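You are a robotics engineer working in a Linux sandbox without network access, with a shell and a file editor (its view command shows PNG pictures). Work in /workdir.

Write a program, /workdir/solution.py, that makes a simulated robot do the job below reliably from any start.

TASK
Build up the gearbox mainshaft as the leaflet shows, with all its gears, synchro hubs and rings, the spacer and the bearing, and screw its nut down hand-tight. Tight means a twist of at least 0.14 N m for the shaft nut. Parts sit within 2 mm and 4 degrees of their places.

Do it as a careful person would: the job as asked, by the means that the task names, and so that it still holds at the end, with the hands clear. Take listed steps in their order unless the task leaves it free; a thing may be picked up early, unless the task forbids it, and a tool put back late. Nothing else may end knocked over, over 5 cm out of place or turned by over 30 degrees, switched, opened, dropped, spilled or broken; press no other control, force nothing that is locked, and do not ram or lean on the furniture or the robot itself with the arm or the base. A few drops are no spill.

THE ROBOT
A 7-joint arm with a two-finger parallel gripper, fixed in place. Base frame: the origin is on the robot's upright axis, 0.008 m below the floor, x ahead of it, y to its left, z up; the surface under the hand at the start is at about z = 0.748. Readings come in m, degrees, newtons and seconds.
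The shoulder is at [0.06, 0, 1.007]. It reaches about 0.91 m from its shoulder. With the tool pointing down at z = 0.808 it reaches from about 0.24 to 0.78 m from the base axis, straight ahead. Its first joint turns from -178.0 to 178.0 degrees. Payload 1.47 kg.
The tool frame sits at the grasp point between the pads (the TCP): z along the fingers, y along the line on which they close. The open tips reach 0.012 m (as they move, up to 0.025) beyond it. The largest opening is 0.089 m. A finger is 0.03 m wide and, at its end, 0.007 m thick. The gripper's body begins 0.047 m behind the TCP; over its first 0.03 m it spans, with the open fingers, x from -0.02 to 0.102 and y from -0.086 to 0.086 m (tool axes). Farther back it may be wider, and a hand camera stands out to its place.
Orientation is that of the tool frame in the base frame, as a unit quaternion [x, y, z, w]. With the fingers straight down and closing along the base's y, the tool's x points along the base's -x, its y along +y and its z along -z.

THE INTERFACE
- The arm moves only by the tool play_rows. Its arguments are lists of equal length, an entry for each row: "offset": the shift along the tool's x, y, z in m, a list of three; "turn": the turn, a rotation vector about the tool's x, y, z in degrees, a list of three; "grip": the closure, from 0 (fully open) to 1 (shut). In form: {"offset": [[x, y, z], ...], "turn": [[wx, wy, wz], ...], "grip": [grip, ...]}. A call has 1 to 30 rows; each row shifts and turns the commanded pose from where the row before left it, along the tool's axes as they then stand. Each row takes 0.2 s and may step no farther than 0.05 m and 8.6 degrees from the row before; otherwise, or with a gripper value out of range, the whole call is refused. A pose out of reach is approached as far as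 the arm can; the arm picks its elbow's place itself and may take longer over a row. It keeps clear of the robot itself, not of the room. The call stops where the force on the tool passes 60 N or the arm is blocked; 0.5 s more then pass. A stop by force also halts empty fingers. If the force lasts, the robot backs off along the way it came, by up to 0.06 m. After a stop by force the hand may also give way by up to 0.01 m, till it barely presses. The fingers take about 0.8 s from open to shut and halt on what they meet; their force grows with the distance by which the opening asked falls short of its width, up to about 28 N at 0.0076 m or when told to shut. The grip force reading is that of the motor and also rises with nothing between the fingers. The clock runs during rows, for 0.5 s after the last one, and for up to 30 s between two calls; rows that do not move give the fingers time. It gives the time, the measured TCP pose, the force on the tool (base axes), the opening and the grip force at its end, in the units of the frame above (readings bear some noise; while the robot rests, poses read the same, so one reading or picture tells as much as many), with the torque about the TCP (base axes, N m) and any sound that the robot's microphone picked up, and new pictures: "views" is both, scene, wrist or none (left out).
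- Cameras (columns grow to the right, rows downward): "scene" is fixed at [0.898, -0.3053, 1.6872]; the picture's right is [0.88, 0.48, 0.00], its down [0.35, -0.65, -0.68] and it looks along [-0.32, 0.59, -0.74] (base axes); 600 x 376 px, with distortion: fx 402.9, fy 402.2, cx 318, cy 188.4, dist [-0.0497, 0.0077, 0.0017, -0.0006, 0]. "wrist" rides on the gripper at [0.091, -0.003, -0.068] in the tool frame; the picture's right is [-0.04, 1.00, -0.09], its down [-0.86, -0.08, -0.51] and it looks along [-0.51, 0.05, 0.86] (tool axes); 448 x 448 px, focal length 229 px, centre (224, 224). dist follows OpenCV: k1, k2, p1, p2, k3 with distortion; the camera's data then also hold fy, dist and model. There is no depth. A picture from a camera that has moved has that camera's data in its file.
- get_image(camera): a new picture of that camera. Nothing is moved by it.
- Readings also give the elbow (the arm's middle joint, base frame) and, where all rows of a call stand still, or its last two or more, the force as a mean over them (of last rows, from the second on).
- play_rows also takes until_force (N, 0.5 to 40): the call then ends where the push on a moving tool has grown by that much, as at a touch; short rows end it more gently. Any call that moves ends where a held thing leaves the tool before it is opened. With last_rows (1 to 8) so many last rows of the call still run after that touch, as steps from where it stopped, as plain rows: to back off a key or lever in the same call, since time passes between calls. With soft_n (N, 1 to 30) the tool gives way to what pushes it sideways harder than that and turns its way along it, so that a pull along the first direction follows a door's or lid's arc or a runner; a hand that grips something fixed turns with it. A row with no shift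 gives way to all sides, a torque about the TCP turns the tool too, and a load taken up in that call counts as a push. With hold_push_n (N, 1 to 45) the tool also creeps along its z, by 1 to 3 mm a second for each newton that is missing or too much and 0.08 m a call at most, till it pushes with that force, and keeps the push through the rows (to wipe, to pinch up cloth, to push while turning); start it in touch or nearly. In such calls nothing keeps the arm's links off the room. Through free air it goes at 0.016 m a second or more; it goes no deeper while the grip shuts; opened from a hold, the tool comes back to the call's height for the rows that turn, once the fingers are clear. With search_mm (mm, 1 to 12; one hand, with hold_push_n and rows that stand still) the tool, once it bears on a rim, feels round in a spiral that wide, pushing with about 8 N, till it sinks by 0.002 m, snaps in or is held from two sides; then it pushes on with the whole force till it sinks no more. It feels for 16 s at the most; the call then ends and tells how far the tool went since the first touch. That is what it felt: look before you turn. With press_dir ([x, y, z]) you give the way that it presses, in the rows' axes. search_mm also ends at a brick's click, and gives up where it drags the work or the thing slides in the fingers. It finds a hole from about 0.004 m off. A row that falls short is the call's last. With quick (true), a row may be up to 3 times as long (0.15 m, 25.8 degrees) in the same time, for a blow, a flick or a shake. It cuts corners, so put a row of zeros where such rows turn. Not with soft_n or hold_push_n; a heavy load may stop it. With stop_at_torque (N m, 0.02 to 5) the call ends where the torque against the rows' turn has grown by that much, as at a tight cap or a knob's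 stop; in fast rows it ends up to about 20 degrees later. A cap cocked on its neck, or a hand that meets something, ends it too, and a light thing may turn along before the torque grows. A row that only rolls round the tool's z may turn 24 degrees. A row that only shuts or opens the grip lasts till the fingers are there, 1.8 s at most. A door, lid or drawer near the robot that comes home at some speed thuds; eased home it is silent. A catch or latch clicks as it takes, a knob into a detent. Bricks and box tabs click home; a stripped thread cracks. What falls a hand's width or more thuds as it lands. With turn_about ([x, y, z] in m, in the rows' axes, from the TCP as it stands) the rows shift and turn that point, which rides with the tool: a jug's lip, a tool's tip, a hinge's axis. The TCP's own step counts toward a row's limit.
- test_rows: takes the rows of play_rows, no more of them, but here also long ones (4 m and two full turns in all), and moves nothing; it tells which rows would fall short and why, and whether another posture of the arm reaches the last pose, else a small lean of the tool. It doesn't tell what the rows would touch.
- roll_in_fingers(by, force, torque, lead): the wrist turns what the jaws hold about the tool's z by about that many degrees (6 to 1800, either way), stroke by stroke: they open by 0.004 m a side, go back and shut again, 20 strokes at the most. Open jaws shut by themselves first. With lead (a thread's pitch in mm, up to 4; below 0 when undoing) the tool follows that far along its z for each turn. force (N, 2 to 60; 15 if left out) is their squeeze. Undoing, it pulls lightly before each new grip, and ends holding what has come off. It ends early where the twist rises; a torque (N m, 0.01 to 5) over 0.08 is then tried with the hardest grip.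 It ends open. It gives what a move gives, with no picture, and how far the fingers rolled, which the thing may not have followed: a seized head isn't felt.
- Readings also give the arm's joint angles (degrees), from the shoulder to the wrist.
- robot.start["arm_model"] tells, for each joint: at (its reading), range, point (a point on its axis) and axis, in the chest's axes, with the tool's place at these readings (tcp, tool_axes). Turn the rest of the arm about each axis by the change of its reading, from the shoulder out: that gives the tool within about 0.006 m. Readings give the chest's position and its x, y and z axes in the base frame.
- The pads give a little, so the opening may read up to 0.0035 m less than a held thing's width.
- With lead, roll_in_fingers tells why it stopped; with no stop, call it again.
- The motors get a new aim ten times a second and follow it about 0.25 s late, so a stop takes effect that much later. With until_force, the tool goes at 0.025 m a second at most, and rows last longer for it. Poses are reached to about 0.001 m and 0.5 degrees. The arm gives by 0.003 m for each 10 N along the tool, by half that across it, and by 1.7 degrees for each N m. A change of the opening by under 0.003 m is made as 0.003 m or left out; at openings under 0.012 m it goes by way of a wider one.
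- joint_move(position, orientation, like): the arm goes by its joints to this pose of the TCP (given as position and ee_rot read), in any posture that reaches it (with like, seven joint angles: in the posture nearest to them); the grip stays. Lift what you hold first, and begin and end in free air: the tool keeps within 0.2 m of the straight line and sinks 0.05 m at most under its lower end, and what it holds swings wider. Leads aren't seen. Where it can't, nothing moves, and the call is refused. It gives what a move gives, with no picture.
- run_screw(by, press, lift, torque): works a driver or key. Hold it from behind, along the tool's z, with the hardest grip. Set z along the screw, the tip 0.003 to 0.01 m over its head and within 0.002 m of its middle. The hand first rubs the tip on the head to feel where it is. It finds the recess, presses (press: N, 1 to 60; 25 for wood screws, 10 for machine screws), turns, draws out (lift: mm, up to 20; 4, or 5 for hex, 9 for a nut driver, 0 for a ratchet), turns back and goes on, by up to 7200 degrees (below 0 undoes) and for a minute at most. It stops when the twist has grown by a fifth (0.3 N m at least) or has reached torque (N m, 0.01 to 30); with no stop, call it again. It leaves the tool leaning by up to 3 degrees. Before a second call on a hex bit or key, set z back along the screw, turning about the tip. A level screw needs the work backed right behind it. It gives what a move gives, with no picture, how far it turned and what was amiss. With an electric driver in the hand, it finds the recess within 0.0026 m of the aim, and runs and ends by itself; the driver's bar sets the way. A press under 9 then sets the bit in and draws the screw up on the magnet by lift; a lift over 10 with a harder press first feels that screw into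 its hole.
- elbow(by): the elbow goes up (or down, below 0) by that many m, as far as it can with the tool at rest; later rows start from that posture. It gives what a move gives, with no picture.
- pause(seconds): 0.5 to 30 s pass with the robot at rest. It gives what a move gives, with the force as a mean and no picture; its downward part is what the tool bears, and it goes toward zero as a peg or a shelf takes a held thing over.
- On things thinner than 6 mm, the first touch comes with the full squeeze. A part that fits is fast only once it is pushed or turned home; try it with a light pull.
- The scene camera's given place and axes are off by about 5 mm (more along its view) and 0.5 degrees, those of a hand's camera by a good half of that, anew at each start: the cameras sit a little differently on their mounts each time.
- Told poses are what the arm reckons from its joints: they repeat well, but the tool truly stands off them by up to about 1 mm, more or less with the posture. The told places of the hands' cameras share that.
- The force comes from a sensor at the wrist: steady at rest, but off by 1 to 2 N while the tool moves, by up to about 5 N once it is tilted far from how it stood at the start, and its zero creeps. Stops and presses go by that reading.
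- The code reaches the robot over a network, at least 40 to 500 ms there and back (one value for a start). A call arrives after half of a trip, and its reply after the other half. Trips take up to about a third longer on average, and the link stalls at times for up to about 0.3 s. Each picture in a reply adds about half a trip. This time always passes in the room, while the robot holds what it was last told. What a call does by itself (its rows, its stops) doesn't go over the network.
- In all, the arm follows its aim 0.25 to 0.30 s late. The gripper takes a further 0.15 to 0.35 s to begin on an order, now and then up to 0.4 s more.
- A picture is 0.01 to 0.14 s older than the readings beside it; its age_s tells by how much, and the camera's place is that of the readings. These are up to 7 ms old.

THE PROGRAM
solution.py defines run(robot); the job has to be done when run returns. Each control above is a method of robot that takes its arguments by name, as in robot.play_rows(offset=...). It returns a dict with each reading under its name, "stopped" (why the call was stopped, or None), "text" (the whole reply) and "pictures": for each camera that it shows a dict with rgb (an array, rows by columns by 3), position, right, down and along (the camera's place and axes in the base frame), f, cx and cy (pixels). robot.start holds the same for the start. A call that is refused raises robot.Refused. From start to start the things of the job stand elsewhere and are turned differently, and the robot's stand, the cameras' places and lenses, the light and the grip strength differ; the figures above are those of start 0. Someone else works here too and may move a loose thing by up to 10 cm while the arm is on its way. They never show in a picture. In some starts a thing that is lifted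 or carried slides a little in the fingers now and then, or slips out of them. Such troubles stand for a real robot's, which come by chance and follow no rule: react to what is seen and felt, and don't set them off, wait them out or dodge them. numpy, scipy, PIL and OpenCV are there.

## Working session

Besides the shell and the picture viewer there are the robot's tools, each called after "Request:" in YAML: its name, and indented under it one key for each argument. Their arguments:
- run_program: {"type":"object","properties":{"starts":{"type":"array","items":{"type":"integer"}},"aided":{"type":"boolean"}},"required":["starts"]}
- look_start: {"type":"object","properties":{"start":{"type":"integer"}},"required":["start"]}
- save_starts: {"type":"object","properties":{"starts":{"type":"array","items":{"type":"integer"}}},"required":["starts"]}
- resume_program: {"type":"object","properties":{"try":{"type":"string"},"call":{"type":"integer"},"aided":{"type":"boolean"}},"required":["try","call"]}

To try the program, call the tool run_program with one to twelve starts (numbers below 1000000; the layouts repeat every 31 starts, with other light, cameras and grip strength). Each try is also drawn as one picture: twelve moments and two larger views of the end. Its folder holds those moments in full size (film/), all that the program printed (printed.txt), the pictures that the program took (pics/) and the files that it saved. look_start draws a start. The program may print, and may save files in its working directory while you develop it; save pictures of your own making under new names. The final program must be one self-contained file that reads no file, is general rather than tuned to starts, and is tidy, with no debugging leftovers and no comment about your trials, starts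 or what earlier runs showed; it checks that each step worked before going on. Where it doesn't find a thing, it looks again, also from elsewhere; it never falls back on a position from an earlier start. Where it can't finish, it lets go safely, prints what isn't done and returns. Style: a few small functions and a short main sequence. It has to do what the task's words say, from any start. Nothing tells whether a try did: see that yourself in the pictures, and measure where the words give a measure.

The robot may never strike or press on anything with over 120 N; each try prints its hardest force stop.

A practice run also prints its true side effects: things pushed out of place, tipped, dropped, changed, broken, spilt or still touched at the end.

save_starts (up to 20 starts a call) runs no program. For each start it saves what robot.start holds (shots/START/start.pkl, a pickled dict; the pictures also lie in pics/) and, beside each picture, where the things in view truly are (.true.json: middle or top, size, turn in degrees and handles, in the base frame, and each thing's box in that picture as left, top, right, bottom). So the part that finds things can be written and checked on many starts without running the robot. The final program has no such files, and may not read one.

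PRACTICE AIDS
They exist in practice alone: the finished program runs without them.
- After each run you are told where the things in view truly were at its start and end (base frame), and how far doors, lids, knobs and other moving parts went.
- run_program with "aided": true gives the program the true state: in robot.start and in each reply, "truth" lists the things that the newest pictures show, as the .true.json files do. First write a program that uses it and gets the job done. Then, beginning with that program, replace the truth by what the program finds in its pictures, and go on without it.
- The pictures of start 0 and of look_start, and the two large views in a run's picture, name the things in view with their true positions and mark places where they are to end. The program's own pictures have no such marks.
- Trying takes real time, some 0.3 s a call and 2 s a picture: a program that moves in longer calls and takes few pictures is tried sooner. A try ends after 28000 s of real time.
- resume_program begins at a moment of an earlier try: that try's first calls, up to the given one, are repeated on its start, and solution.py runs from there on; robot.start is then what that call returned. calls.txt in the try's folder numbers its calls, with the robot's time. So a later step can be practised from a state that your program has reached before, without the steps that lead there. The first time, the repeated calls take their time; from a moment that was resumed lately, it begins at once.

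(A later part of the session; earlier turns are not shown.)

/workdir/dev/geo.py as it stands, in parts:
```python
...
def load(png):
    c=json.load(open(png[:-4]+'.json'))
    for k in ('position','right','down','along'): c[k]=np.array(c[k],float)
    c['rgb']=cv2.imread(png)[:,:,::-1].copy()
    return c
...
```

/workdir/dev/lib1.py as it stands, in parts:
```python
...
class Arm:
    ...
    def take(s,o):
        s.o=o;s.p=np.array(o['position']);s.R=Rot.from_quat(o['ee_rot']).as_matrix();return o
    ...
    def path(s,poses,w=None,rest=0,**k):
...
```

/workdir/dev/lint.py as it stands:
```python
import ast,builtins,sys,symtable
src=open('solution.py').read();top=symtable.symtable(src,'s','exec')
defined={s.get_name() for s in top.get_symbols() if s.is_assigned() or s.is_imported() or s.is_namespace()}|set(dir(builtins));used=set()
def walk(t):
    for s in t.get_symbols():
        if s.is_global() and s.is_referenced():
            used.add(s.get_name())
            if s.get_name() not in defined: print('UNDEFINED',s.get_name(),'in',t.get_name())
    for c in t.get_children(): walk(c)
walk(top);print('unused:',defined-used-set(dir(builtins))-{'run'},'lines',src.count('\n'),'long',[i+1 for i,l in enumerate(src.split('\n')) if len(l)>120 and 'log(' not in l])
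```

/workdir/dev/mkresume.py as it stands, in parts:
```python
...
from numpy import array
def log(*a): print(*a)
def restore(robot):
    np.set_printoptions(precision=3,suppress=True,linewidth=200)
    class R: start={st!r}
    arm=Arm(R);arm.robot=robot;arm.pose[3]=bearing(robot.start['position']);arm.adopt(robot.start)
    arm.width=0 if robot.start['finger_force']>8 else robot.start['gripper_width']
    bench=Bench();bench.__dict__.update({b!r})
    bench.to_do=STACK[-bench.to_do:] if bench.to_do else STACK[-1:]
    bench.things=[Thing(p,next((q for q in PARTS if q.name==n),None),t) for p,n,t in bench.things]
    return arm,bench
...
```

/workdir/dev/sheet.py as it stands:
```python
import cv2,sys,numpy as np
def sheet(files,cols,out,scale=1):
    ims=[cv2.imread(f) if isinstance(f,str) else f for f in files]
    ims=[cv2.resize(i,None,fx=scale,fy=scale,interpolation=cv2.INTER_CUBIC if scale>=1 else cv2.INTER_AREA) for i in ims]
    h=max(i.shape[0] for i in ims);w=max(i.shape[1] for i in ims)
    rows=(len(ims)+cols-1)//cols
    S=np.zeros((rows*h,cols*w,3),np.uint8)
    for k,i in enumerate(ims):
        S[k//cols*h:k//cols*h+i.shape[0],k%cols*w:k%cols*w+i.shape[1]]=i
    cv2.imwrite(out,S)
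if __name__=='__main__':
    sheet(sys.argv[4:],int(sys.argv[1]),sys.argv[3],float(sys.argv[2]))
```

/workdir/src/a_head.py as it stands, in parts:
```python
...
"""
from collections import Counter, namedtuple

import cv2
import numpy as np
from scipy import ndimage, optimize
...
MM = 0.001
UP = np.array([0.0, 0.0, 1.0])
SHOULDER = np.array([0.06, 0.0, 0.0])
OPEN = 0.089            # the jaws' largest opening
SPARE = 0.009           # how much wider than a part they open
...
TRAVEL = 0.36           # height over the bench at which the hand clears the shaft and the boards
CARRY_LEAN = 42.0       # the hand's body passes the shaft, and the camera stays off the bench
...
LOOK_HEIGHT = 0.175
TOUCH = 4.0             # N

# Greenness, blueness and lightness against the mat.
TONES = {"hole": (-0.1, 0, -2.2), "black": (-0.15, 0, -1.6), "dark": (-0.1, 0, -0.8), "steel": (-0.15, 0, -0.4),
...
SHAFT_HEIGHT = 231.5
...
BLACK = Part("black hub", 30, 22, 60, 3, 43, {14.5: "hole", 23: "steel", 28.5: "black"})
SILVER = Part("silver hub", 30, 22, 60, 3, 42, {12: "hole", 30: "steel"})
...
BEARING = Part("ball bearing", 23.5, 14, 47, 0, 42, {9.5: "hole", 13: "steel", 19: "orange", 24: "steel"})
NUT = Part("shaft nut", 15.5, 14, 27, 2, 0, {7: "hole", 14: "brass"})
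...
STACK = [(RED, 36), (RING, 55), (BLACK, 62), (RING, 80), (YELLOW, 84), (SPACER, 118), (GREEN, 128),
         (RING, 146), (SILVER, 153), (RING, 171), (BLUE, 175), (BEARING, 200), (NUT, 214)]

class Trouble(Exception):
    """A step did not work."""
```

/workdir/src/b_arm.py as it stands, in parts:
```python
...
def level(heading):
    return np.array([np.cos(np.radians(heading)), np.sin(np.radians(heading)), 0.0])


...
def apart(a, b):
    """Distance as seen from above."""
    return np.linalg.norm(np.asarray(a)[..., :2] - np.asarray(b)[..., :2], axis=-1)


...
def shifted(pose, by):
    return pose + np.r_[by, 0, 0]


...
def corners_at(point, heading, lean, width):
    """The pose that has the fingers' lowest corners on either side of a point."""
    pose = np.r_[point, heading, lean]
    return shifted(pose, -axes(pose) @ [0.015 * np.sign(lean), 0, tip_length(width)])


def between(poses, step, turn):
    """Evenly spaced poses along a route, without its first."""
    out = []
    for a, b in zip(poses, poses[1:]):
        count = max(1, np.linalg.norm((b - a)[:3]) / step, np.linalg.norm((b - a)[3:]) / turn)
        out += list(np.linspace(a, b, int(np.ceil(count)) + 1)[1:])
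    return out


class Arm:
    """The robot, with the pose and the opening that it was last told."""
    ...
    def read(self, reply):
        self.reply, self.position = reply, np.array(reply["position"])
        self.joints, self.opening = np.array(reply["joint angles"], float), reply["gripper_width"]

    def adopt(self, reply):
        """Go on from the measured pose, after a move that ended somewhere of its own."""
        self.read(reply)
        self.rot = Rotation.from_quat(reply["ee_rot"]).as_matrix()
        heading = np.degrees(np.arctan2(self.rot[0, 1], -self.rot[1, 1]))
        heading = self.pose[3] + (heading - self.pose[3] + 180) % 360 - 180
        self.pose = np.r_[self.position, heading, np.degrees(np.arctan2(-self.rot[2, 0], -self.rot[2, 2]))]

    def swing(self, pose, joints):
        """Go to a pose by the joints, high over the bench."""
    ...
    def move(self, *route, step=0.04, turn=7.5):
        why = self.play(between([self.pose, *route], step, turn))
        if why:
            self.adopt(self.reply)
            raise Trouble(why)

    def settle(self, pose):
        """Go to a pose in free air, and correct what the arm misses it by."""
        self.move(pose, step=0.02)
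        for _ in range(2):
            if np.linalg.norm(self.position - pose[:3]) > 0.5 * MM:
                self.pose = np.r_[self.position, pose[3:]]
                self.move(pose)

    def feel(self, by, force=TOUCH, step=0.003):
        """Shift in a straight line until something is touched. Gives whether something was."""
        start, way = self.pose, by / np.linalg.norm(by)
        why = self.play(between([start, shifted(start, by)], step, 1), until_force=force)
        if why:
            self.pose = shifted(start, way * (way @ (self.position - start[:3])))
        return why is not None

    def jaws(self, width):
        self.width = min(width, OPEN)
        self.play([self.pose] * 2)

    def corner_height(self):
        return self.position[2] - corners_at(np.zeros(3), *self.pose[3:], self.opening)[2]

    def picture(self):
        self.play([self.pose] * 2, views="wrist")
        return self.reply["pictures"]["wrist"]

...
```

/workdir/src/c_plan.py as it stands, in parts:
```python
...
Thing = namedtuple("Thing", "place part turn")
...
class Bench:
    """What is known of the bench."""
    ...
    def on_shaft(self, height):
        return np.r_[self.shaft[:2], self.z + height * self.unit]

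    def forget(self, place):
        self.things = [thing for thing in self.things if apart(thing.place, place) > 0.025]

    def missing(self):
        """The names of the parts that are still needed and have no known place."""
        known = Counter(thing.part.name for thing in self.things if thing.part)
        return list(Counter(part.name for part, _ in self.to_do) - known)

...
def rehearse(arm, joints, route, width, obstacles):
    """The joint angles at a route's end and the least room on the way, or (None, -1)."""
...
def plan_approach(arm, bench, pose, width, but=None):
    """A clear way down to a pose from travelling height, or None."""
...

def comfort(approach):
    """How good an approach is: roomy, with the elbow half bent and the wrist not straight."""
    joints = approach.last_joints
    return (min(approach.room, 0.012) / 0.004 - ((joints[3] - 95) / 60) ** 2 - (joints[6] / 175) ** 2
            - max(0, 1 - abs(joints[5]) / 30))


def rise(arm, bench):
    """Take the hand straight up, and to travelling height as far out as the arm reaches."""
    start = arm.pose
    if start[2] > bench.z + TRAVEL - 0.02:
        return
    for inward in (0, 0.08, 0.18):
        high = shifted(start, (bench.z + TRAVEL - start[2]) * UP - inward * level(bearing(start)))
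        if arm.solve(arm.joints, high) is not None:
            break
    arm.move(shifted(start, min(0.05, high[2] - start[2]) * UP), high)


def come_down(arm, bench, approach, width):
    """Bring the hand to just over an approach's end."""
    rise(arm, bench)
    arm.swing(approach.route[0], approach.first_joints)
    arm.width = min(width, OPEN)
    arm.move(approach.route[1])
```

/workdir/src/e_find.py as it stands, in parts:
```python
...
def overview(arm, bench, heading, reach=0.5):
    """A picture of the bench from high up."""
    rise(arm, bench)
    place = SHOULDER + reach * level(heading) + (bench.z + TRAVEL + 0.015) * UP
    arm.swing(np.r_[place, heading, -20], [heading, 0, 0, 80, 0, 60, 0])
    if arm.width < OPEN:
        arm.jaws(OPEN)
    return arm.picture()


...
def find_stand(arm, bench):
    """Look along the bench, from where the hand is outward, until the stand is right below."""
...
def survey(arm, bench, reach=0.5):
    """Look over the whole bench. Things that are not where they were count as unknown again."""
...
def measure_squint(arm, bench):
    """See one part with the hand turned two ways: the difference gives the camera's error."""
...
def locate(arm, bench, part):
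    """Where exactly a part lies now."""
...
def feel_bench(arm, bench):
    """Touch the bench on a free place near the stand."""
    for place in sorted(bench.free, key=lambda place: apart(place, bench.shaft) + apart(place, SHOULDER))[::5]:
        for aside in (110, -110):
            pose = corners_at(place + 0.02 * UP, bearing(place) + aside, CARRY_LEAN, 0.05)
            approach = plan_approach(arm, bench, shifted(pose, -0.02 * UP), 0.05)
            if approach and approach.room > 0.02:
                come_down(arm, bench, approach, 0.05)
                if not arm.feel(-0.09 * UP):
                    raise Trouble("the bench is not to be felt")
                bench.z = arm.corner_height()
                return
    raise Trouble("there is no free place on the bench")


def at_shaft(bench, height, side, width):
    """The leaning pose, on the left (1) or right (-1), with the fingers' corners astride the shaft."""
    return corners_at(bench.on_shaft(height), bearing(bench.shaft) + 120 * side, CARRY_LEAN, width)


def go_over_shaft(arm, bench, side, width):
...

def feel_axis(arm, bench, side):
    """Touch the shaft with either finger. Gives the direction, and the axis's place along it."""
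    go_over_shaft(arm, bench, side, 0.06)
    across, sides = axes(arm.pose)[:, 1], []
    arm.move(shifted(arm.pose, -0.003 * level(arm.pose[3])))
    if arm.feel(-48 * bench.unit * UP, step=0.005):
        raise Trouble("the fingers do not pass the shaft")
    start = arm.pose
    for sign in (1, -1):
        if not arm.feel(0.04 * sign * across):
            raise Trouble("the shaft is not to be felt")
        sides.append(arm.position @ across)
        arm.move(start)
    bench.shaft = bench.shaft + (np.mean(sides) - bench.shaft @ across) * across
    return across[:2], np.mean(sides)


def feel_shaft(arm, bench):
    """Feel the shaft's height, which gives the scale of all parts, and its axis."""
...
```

```bash
cd /workdir && python3 -c "
import json
for s in (5,10,8,0):
  print([(t['name'],t['size'],t['centre'][2]) for t in json.load(open(f'shots/{s}/pics/000_scene.true.json'))['things'] if t['name'] in('shaft nut','ball bearing')])"; ls runs/018_start5 runs/018_start5/pics runs/018_start5/film; python3 dev/sheet.py 3 1 dev/s1.png runs/018_start5/pics/*wrist.png
cat > dev/t_nut2.py <<'EOF'
def run(robot):
    arm,bench=restore(robot);bench.to_do=STACK[-1:]
    H=lambda:(arm.corner_height()-bench.z)/bench.unit
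    def top():
        arm.move(corners_at(bench.on_shaft(240),arm.pose[3],0,.02));arm.jaws(.021);arm.feel(-.03*UP);print('top %.1f'%H(),arm.opening)
        arm.move(corners_at(bench.on_shaft(240),arm.pose[3],0,.02));arm.jaws(.045)
    top()
    for tq in (.25,.4,.6,1.0):
        arm.settle(corners_at(bench.on_shaft(217),arm.pose[3],0,.028))
        r=robot.roll_in_fingers(by=720,force=20,torque=tq,lead=1.5);arm.adopt(r);arm.width=arm.opening
        print(tq,'%.1f'%H(),r['stopped'],r['fingers rolled'],r['strokes'],r.get('sound'),[k for k in r if 'sound' in k])
        top();arm.picture();print([(t['centre'],t['yaw'],t['tilt']) for t in arm.reply['truth'] if t['name'] in('shaft nut','ball bearing')])
    go_over_shaft(arm,bench,1,OPEN);arm.move(at_shaft(bench,205,1,OPEN));arm.picture();rise(arm,bench)
EOF
python3 dev/mkresume.py runs/016_start5 dev/t_nut2.py && python3 dev/lint.py | grep UNDEF; tail -1 runs/018_start5/calls.txt
```

```text
[('ball bearing', [0.048, 0.048, 0.014], 0.757), ('shaft nut', [0.028, 0.032, 0.014], 0.757)]
[('ball bearing', [0.051, 0.051, 0.015], 0.751), ('shaft nut', [0.029, 0.034, 0.015], 0.751)]
[('ball bearing', [0.044, 0.044, 0.013], 0.756), ('shaft nut', [0.025, 0.029, 0.013], 0.756)]
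[('ball bearing', [0.047, 0.047, 0.014], 0.755), ('shaft nut', [0.027, 0.031, 0.014], 0.755)]
runs/018_start5:
calls.txt
film
film.png
pics
printed.txt
solution.py

runs/018_start5/film:
00_927s.png
01_927s.png
02_976s.png
03_976s.png
04_1038s.png
05_1038s.png
06_1105s.png
07_1105s.png
08_1169s.png
09_1169s.png
10_1209s.png
11_1209s.png

runs/018_start5/pics:
537_wrist.json
537_wrist.png
555_wrist.json
555_wrist.png
558_wrist.json
558_wrist.png
561_wrist.json
561_wrist.png
564_wrist.json
564_wrist.png
566_wrist.json
566_wrist.png
505 1209.1 s play_rows
```

View /workdir/dev/s1.png

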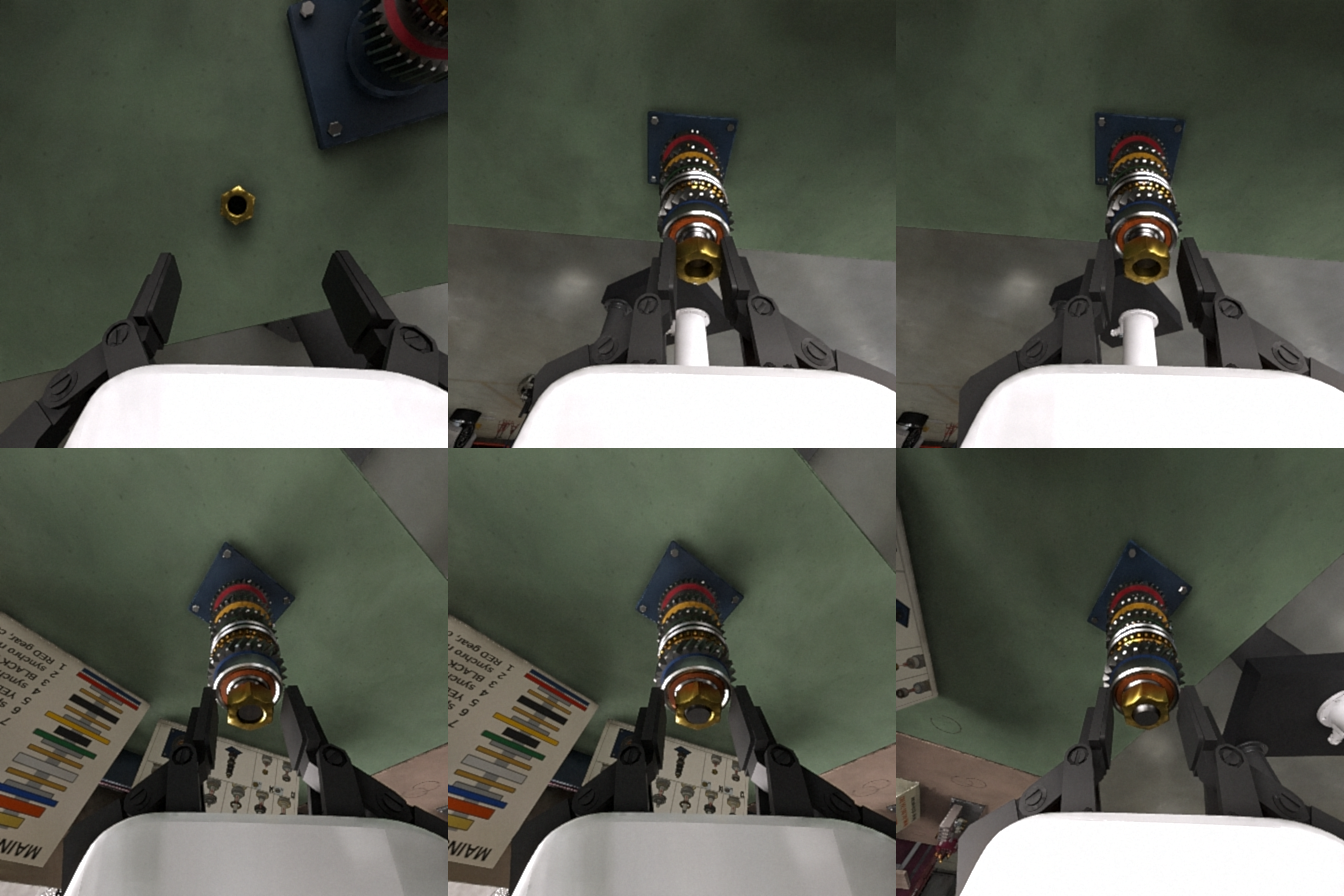

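Request:
resume_program:
  try: "018_start5"
  call: 505
  aided: true

```text
start 5: the program ran to its end; ended at 1374 s after 46 calls; force stops 0; side effects: none; picture: runs/019_start5/film.png
truly, at the start (base frame, m): red ringed gear middle [0.467, 0.516, 0.763], turned -4.0 degrees; synchro ring middle [0.591, 0.075, 0.755], turned -102.0 degrees; black synchro hub middle [0.468, 0.17, 0.761], turned 164.0 degrees; synchro ring middle [0.544, 0.419, 0.755], turned -153.0 degrees; yellow ringed gear middle [0.634, 0.181, 0.767], turned -170.0 degrees; spacer collar middle [0.461, 0.347, 0.755], turned -57.0 degrees; green ringed gear middle [0.329, 0.319, 0.762], turned -48.0 degrees; synchro ring middle [0.09, 0.693, 0.755], turned 12.0 degrees; silver synchro hub middle [0.076, 0.56, 0.761], turned 97.0 degrees; synchro ring middle [0.415, 0.239, 0.755], turned -82.0 degrees; blue ringed gear middle [0.533, 0.294, 0.762], turned -122.0 degrees; ball bearing middle [-0.062, 0.64, 0.757], turned 142.0 degrees; shaft nut middle [0.162, 0.484, 0.757], turned 63.0 degrees
truly, at the end (base frame, m): synchro ring middle [0.329, 0.459, 0.931], turned -1.0 degrees; silver synchro hub middle [0.328, 0.459, 0.919], turned 23.0 degrees; blue ringed gear middle [0.328, 0.459, 0.943], turned -125.0 degrees; ball bearing middle [0.328, 0.459, 0.963], turned 102.0 degrees; shaft nut middle [0.328, 0.459, 0.979], turned -85.0 degrees
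top 229.1 0.0207
0.25 218.5 the twist at the wrist rose to the torque asked for 0.0 2 None []
top 228.9 0.0207
[([0.328, 0.459, 0.963], 102.0, 0), ([0.328, 0.459, 0.979], -85.0, 0)]
0.4 218.8 the twist at the wrist rose to the torque asked for 0.0 2 None []
top 229.1 0.0207
[([0.328, 0.459, 0.963], 102.0, 0), ([0.328, 0.459, 0.979], -85.0, 0)]
0.6 218.5 the twist at the wrist rose to the torque asked for 42.0 2 None []
top 228.9 0.0213
[([0.328, 0.459, 0.963], 102.0, 0), ([0.328, 0.459, 0.979], -85.0, 0)]
1.0 218.3 None 720.0 4 None []
top 229.1 0.0203
[([0.328, 0.459, 0.963], 102.0, 0), ([0.328, 0.459, 0.979], -85.0, 0)]
```

```bash
cd /workdir && python3 -c "
import cv2,glob
f=sorted(glob.glob('runs/019_start5/pics/*wrist.png'))[-1];im=cv2.imread(f)[130:320,130:320]
g=cv2.imread('runs/019_start5/film.png')[600:]
import sys;sys.path.insert(0,'dev')
from sheet import sheet
sheet([cv2.resize(im,None,fx=4,fy=4,interpolation=cv2.INTER_CUBIC),cv2.resize(g[:,750:1170],None,fx=1.8,fy=1.8)],2,'dev/s1.png')"
```

```text
(no output)
```

View /workdir/dev/s1.png

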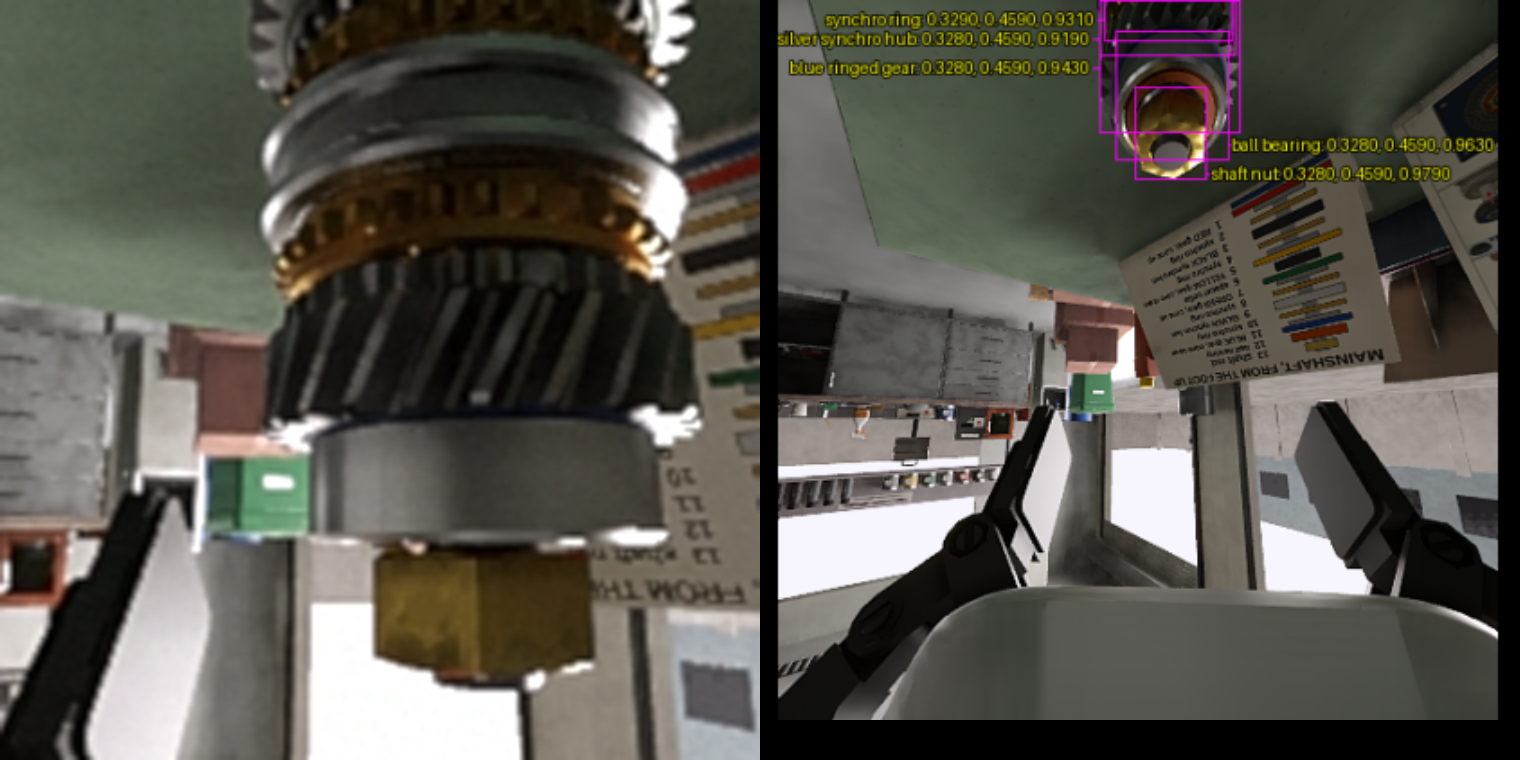

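```bash
cd /workdir
python3 - <<'EOF'
s=open('src/a_head.py').read()
s=s.replace("(NUT, 214)]","(NUT, 215)]\nPRESS_FIT = 10          # the bearing has to be pressed for so much of its way\nPITCH = 1.5")
s=s.replace("TOUCH = 4.0             # N\n","TOUCH = 4.0             # N\nTIGHT = 0.3             # N m\n")
open('src/a_head.py','w').write(s)

s=open('src/c_plan.py').read()
s=s.replace('''    def missing(self):''','''    def free_places(self, near):
        """Places with nothing round them, the nearest and easiest to reach first."""
        places = [place for place in self.free if apart(place, self.shaft) > 0.15
                  and all(apart(place, thing.place) > 0.1 for thing in self.things)]
        places.sort(key=lambda place: apart(place, near) + 2 * abs(apart(place, SHOULDER) - 0.5))
        return [np.r_[place[:2], self.z] for place in places[::4]]

    def missing(self):''')
s=s.replace('''def comfort(''','''def plan_carry(arm, bench, goal, short_by=0.0):
    """A clear route for a held part, low over the bench until some way short of the goal, or None."""
    start, obstacles = arm.pose, bench.obstacles()
    farthest = max(0, 1 - short_by / max(apart(start, goal), MM))
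    for height, share, turned in product((goal[2], bench.z + TRAVEL), (farthest, farthest / 2, 0), (1, 0)):
        low = start + (goal - start) * [share, share, 0, turned * share, turned * share]
        for slant in (0, 0.4):
            high = low + (goal - low) * slant
            route = [low, np.r_[high[:2], height, high[3:]], np.r_[goal[:2], height, goal[3:]], goal]
            if rehearse(arm, arm.joints, [start] + route, arm.opening, obstacles)[1] > 0:
                return route
    return None


def comfort(''')
s=s.replace('''def come_down(arm, bench, approach, width):
    """Bring the hand to just over an approach's end."""
    rise(arm, bench)
    arm.swing(approach.route[0], approach.first_joints)
''','''def travel(arm, bench, pose, joints):
    """Go to a pose high over the bench; by way of a plain posture if the arm won't go there at once."""
    rise(arm, bench)
    try:
        arm.swing(pose, joints)
    except arm.robot.Refused:
        for heading in (bearing(arm.pose), bearing(pose)):
            place = SHOULDER + 0.45 * level(heading) + (bench.z + TRAVEL + 0.04) * UP
            arm.swing(np.r_[place, heading, 0], [heading, 0, 0, 80, 0, 90, 0])
        arm.swing(pose, joints)


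def come_down(arm, bench, approach, width):
    """Bring the hand to just over an approach's end."""
    travel(arm, bench, approach.route[0], approach.first_joints)
''')
open('src/c_plan.py','w').write(s)
s=open('src/a_head.py').read().replace("namedtuple\n\nimport cv2","namedtuple\nfrom itertools import product\n\nimport cv2");open('src/a_head.py','w').write(s)

s=open('src/b_arm.py').read()
s=s.replace('''        count = max(1, np.linalg.norm((b - a)[:3]) / step, np.linalg.norm((b - a)[3:]) / turn)
        out += list(np.linspace(a, b, int(np.ceil(count)) + 1)[1:])
    return out
''','''        count = max(np.linalg.norm((b - a)[:3]) / step, np.linalg.norm((b - a)[3:]) / turn)
        out += list(np.linspace(a, b, int(np.ceil(count)) + 1)[1:])
    return out or poses[-1:]
''')
open('src/b_arm.py','w').write(s)

s=open('src/e_find.py').read()
s=s.replace('''    rise(arm, bench)
    place = SHOULDER + reach * level(heading) + (bench.z + TRAVEL + 0.015) * UP
    arm.swing(np.r_[place, heading, -20]''','''    place = SHOULDER + reach * level(heading) + (bench.z + TRAVEL + 0.015) * UP
    travel(arm, bench, np.r_[place, heading, -20]''')
s=s.replace("for place in sorted(bench.free, key=lambda place: apart(place, bench.shaft) + apart(place, SHOULDER))[::5]:","for place in bench.free_places(near=bench.shaft):")
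i=s.index('def at_shaft');j=s.index('def feel_axis')
s=s[:i]+'''def astride(bench, height, side, width, lean=CARRY_LEAN):
    """The leaning pose, on the left (1) or right (-1), with the fingers' corners astride the shaft."""
    return corners_at(bench.on_shaft(height), bearing(bench.shaft) + 120 * side, lean, width)


def lean_over_shaft(arm, bench, side, width):
    pose = astride(bench, SHAFT_HEIGHT + 40, side, width)
    high = np.r_[pose[:2], bench.z + TRAVEL, pose[3:]]
    travel(arm, bench, high, [bearing(pose) + 15 * side, 0, 0, 100, -45 * side, 65, -95 * side])
    arm.jaws(width)
    arm.settle(pose)


def stand_over_shaft(arm, bench, width):
    outward = bearing(bench.shaft)
    travel(arm, bench, np.r_[bench.shaft[:2], bench.z + TRAVEL - 0.04, outward, 0], [outward, 20, 0, 60, 0, 100, 0])
    arm.jaws(width)


'''+s[j:]
s=s.replace("    go_over_shaft(arm, bench, side, 0.06)","    lean_over_shaft(arm, bench, side, 0.06)").replace("-48 * bench.unit","-78 * bench.unit")
s=s.replace('''    rise(arm, bench)
    outward = bearing(bench.shaft)
    arm.swing(np.r_[bench.shaft[:2], bench.z + TRAVEL - 0.04, outward, 0], [outward, 20, 0, 60, 0, 100, 0])
    arm.jaws(0)
''','''    stand_over_shaft(arm, bench, 0)
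''')
open('src/e_find.py','w').write(s)
EOF
cat > src/f_fit.py <<'EOF'
# ---------------------------------------------------------------- taking and carrying parts

def finger_level(arm, bench):
    """The height of the fingers' corners, in mm of the drawing."""
    return (arm.corner_height() - bench.z) / bench.unit


def holding(arm):
    return arm.width == 0 and arm.opening > 0.008


def plan_grip(arm, bench, thing, lean):
    """The best approach for taking a thing with the hand leaning so, or None."""
    part, outward = thing.part, bearing(thing.place)
    width, point = part.hold * bench.unit + SPARE, np.r_[thing.place[:2], bench.z + part.hold_at * bench.unit]
    asides = (thing.turn - outward) % 60 + np.arange(-180, 180, 60) if part is NUT else range(-165, 166, 15)
    approaches = [plan_approach(arm, bench, corners_at(point, outward + aside, lean, width), width, but=point)
                  for aside in asides]
    return max(filter(None, approaches), key=comfort, default=None)


def grip(arm, bench, part, point):
    """Shut the jaws on a part, so that their corners end on either side of a point."""
    arm.settle(corners_at(point, *arm.pose[3:], part.hold * bench.unit))
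    arm.jaws(0)
    log('  width %.1f' % (arm.opening / bench.unit))
    if not -0.0035 < arm.opening - part.hold * bench.unit < 0.0025:
        arm.jaws(part.hold * bench.unit + SPARE)
        raise Trouble(f"the jaws missed the {part.name}")


def pick(arm, bench, thing, approach):
    """Take a thing and lift it over the others. Gives how far over its underside it is held."""
    part = thing.part
    come_down(arm, bench, approach, part.hold * bench.unit + SPARE)
    arm.settle(approach.route[1])
    arm.feel(-0.0515 * UP)
    held_at = finger_level(arm, bench) + 0.5
    log('pick', part.name, 'r %.2f aside %.0f lean %.0f room %.0f corner %.1f' % (apart(thing.place, SHOULDER), arm.pose[3] - bearing(thing.place), arm.pose[4], approach.room / MM, held_at - part.hold_at), arm.reply['stopped'] is not None)
    if held_at > part.hold_at + 3.5:
        raise Trouble(f"the fingers met something over the {part.name}")
    grip(arm, bench, part, np.r_[thing.place[:2], bench.z + held_at * bench.unit])
    bench.forget(thing.place)
    arm.move(approach.route[1], step=0.015)
    return held_at


def set_down(arm, bench, part):
    """Put the held part on a free place where it is easy to take."""
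    for place in bench.free_places(near=arm.pose):
        heading = arm.pose[3] + bearing(place) - bearing(arm.pose)
        thing = Thing(place, part, heading)
        over = corners_at(place + (0.05 + part.hold_at * bench.unit) * UP, heading, arm.pose[4], arm.opening)
        route = (plan_approach(arm, bench, shifted(over, -0.05 * UP), arm.opening + SPARE)
                 and plan_grip(arm, bench, thing, part.lean) and plan_carry(arm, bench, over))
        if route:
            log('  set down at', place)
            arm.move(*route)
            arm.feel(-0.06 * UP)
            arm.jaws(arm.opening + SPARE)
            bench.things.append(thing)
            return
    raise Trouble(f"there is no free place for the {part.name}")


def fetch(arm, bench, part):
    """Bring a part over the shaft's tip. Gives how far over its underside it is held."""
    thing = locate(arm, bench, part)
    if not plan_grip(arm, bench, thing, part.lean):
        others = [plan_grip(arm, bench, thing, lean) for lean in (0, -20, -40, 20, CARRY_LEAN)]
        if any(others):
            pick(arm, bench, thing, max(filter(None, others), key=comfort))
            set_down(arm, bench, part)
            thing = locate(arm, bench, part)
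    approach = plan_grip(arm, bench, thing, part.lean)
    if approach is None:
        bench.forget(thing.place)
        raise Trouble(f"the hand cannot get at the {part.name}")
    held_at = pick(arm, bench, thing, approach)
    side = 0 if part is NUT else 1 if arm.joints[6] < 0 else -1
    over = astride(bench, SHAFT_HEIGHT + held_at + 15, side, arm.opening, part.lean)
    route = plan_carry(arm, bench, over, short_by=0.14)
    log('  route', route and [apart(arm.pose, over), apart(route[0], over), apart(route[1], over), route[1][2] - over[2]])
    arm.move(*route or [approach.route[0], np.r_[over[:2], bench.z + TRAVEL, over[3:]]])
    arm.settle(over)
    log.held(arm, bench, part, held_at)
    return held_at


# ---------------------------------------------------------------- building up the shaft

def slide_down(arm, bench, part, goal):
    """Lead the held part down until the fingers are at a level; shift it at edges, turn it at splines."""
    turn, shift, last = 6, 0, np.inf
    for count in range(20):
        arm.feel((goal - 5 - finger_level(arm, bench)) * bench.unit * UP, force=min(7 + count, 11))
        height, heading = finger_level(arm, bench), arm.pose[3]
        log('  stop %.1f heading %.1f shift %d w %.1f' % (height - goal, heading, shift, arm.opening / bench.unit), np.array(arm.reply['contact_force']))
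        if height < goal + 2.5 or not holding(arm) or shift == -5:
            return
        if part in (BLACK, SILVER) and height < goal + 25:
            if height > last + 0.5:
                turn = -np.sign(turn) * max(0.6 * abs(turn), 1.5)
            heading += turn
        elif height > last - 5 or count == 0:
            shift = -shift if shift > 0 else 1 - shift
        last = height
        point = bench.on_shaft(height + 3) + shift * MM * level(heading)
        arm.move(shifted(arm.pose, 0.003 * UP), corners_at(point, heading, arm.pose[4], arm.opening))


def let_go(arm, bench, part):
    """Open the jaws if the part is on the shaft; if it isn't, put it back on the bench."""
    if holding(arm) and not around_shaft(arm, bench, part):
        arm.move(shifted(arm.pose, 0.02 * UP))
        set_down(arm, bench, part)
    else:
        arm.jaws(part.hold * bench.unit + SPARE)


def around_shaft(arm, bench, part):
    return apart(arm.position, bench.shaft) < 0.015 and finger_level(arm, bench) < SHAFT_HEIGHT + part.hold_at - 3


def feel_part(arm, bench, part):
    """Touch the top of the stack. Gives the height of the part's underside, if that is the part."""
    width = min(part.hold - 6, 38) * bench.unit
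    if around_shaft(arm, bench, part):
        over = bench.on_shaft(finger_level(arm, bench) - part.hold_at + part.height + 10)
        arm.move(corners_at(over, *arm.pose[3:], width))
        arm.jaws(width)
    else:
        lean_over_shaft(arm, bench, 1, width)
    arm.feel((30 - finger_level(arm, bench)) * bench.unit * UP, force=6)
    return finger_level(arm, bench) - part.height


def fit(arm, bench, part, seat):
    """Put a part on the shaft, and feel that it is down on its seat."""
    height = 0
    for _ in range(7):
        try:
            if height > seat:
                held_at = part.hold_at + 1
                arm.move(shifted(arm.pose, 0.003 * UP))
                arm.jaws(part.hold * bench.unit + SPARE)
                grip(arm, bench, part, bench.on_shaft(height + held_at))
            else:
                held_at = fetch(arm, bench, part)
            slide_down(arm, bench, part, seat + held_at)
        except Trouble as trouble:
            print(f"{part.name}: {trouble}")
        let_go(arm, bench, part)
        height = feel_part(arm, bench, part)
        log('  top off by %.1f' % (height - seat))
        if abs(height - seat) < 1.3:
            return
    raise Trouble(f"the {part.name} did not get to its seat")


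def press_bearing(arm, bench, seat):
    """Push the bearing home by its inner race, with the hand upright."""
    stand_over_shaft(arm, bench, 23 * bench.unit)
    arm.feel(-0.1 * UP)
    for step in (0.001, 0.002, 0.003):
        arm.feel(-0.03 * UP, force=40, step=step)
        log('  pressed %.1f' % (finger_level(arm, bench) - BEARING.height - seat), arm.opening)
        if abs(finger_level(arm, bench) - BEARING.height - seat) < 1.2:
            return
    raise Trouble("the bearing does not go home")


def turn_nut(arm, bench):
    """Turn the nut, which the jaws stand round, until it stops. Gives whether the twist stopped it."""
    for _ in range(7):
        arm.adopt(arm.robot.roll_in_fingers(by=720, force=20, torque=TIGHT, lead=PITCH))
        arm.width, why = arm.opening, arm.reply["stopped"]
        log('  rolled', arm.reply['fingers rolled'], '%.1f' % finger_level(arm, bench), why)
        if why:
            return "torque" in why
    return False


def screw_nut(arm, bench, seat):
    """Set the nut on the thread and tighten it, and feel that it is all the way down."""
    height = 0
    for _ in range(5):
        tight = False
        try:
            if height > seat - 1:
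                arm.move(shifted(arm.pose, 0.005 * UP))
                arm.jaws(2 * NUT.radius * bench.unit + SPARE)
                arm.settle(corners_at(bench.on_shaft(height + 3), arm.pose[3], 0, NUT.hold * bench.unit))
            else:
                slide_down(arm, bench, NUT, SHAFT_HEIGHT - 6 + fetch(arm, bench, NUT))
            tight = (height or around_shaft(arm, bench, NUT)) and turn_nut(arm, bench)
        except Trouble as trouble:
            print(f"{NUT.name}: {trouble}")
        if holding(arm):
            let_go(arm, bench, NUT)
        stand_over_shaft(arm, bench, 21 * bench.unit)
        arm.feel(-0.11 * UP)
        height = finger_level(arm, bench) - NUT.height
        log('  top off by %.1f' % (height - seat))
        if tight and abs(height - seat) < 1:
            return
    raise Trouble("the nut did not get tight on its seat")


def build(arm, bench):
    find_stand(arm, bench)
    survey(arm, bench)
    feel_bench(arm, bench)
    feel_shaft(arm, bench)
    measure_squint(arm, bench)
    for part, seat in STACK:
        if part is NUT:
            screw_nut(arm, bench, seat)
        elif part is BEARING:
            fit(arm, bench, part, seat + PRESS_FIT)
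            press_bearing(arm, bench, seat)
        else:
            fit(arm, bench, part, seat)
        bench.to_do.pop(0)
    rise(arm, bench)


EOF
sed -i 's/^PRESS_FIT = 10 /PRESS_FIT = 9.5/' src/a_head.py
cat > dev/t_log.py <<'EOF'
import builtins,pickle,time
LOG=open('log.txt','w');CALLS=[0]
def log(*a): builtins.print('[%d]'%CALLS[0],*[np.array(x) if isinstance(x,list) else x for x in a],file=LOG,flush=True)
def print(*a): log('!!',*a);builtins.print('[%d]'%CALLS[0],str(*a)[:75])
def _held(arm,bench,part,held_at):
    if 'truth' not in arm.robot.start: return
    arm.picture();T=[t for t in arm.reply['truth'] if t['centre'][2]>bench.z+.2 and t['size'][2]<.1]
    t=max(T,key=lambda t:t['centre'][2],default=None)
    if t:
        d=np.array(t['centre'])-bench.on_shaft(finger_level(arm,bench)-held_at+part.height/2)
        log('  HELD along %.1f across %.1f up %.1f tilt %s'%(d@level(arm.pose[3])/MM,d@level(arm.pose[3]-90)/MM,d[2]/MM,t['tilt']))
log.held=_held
class Counting:
    def __init__(s,r): s.r=r;s.start=r.start;s.Refused=r.Refused
    def __getattr__(s,n):
        def f(**k):
            try: r=getattr(s.r,n)(**k)
            except s.Refused as e: log('REFUSED',n,e);raise
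            CALLS[0]+=1
            if r['stopped'] and 'as much as was asked' not in r['stopped']: log('STOP',r['stopped'][:110],np.array(r['position']))
            for key in r:
                if 'sound' in key or 'heard' in key: log('SOUND',r[key])
            return r
        return f
EOF
cat > dev/t_one.py <<'EOF'
def run(robot):
    np.set_printoptions(precision=3,suppress=True,linewidth=200)
    arm,bench=Arm(Counting(robot)),Bench();t0=time.time()
    try:
        build(arm,bench);print('DONE %.0fs'%(time.time()-t0))
    except Trouble as e: print('FAILED '+str(e))
    finally:
        log(bench.z,bench.unit,bench.shaft,bench.squint)
        pickle.dump(bench.__dict__|{"start":robot.start,"to_do":len(bench.to_do),"things":[(t.place,t.part and t.part.name,t.turn) for t in bench.things]},open('bench.pkl','wb'))
EOF
cat > dev/mk.sh <<'EOF'
cat src/*.py dev/t_log.py dev/t_one.py > solution.py && python3 dev/lint.py
EOF
sed -i "s/^def log(\*a): print(\*a)$/{open('dev\/t_log.py').read()}/; s/arm.robot=robot;/arm.robot=Counting(robot);/" dev/mkresume.py
sh dev/mk.sh; nproc
```

```text
unused: set() lines 946 long [946]
2
```

```bash
cd /workdir && python3 - <<'EOF'
s=open('src/f_fit.py').read()
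s=s.replace('''def holding(arm):
    return arm.width == 0 and arm.opening > 0.008
''','''def holding(arm):
    """Whether the jaws, once at rest, are shut on something."""
    if arm.width == 0:
        arm.jaws(0)
    return arm.width == 0 and arm.opening > 0.008


def holds_well(arm, bench, part):
    return -0.004 < arm.opening - part.hold * bench.unit < 0.0025
''')
s=s.replace("if not -0.0035 < arm.opening - part.hold * bench.unit < 0.0025:","if not holds_well(arm, bench, part):")
s=s.replace("or not holding(arm) or shift","or not holds_well(arm, bench, part) or shift")
s=s.replace("if holding(arm) and not around_shaft(arm, bench, part):","if not around_shaft(arm, bench, part) and holding(arm):")
open('src/f_fit.py','w').write(s)
EOF
sh dev/mk.sh
```

```text
unused: set() lines 953 long [953]
```

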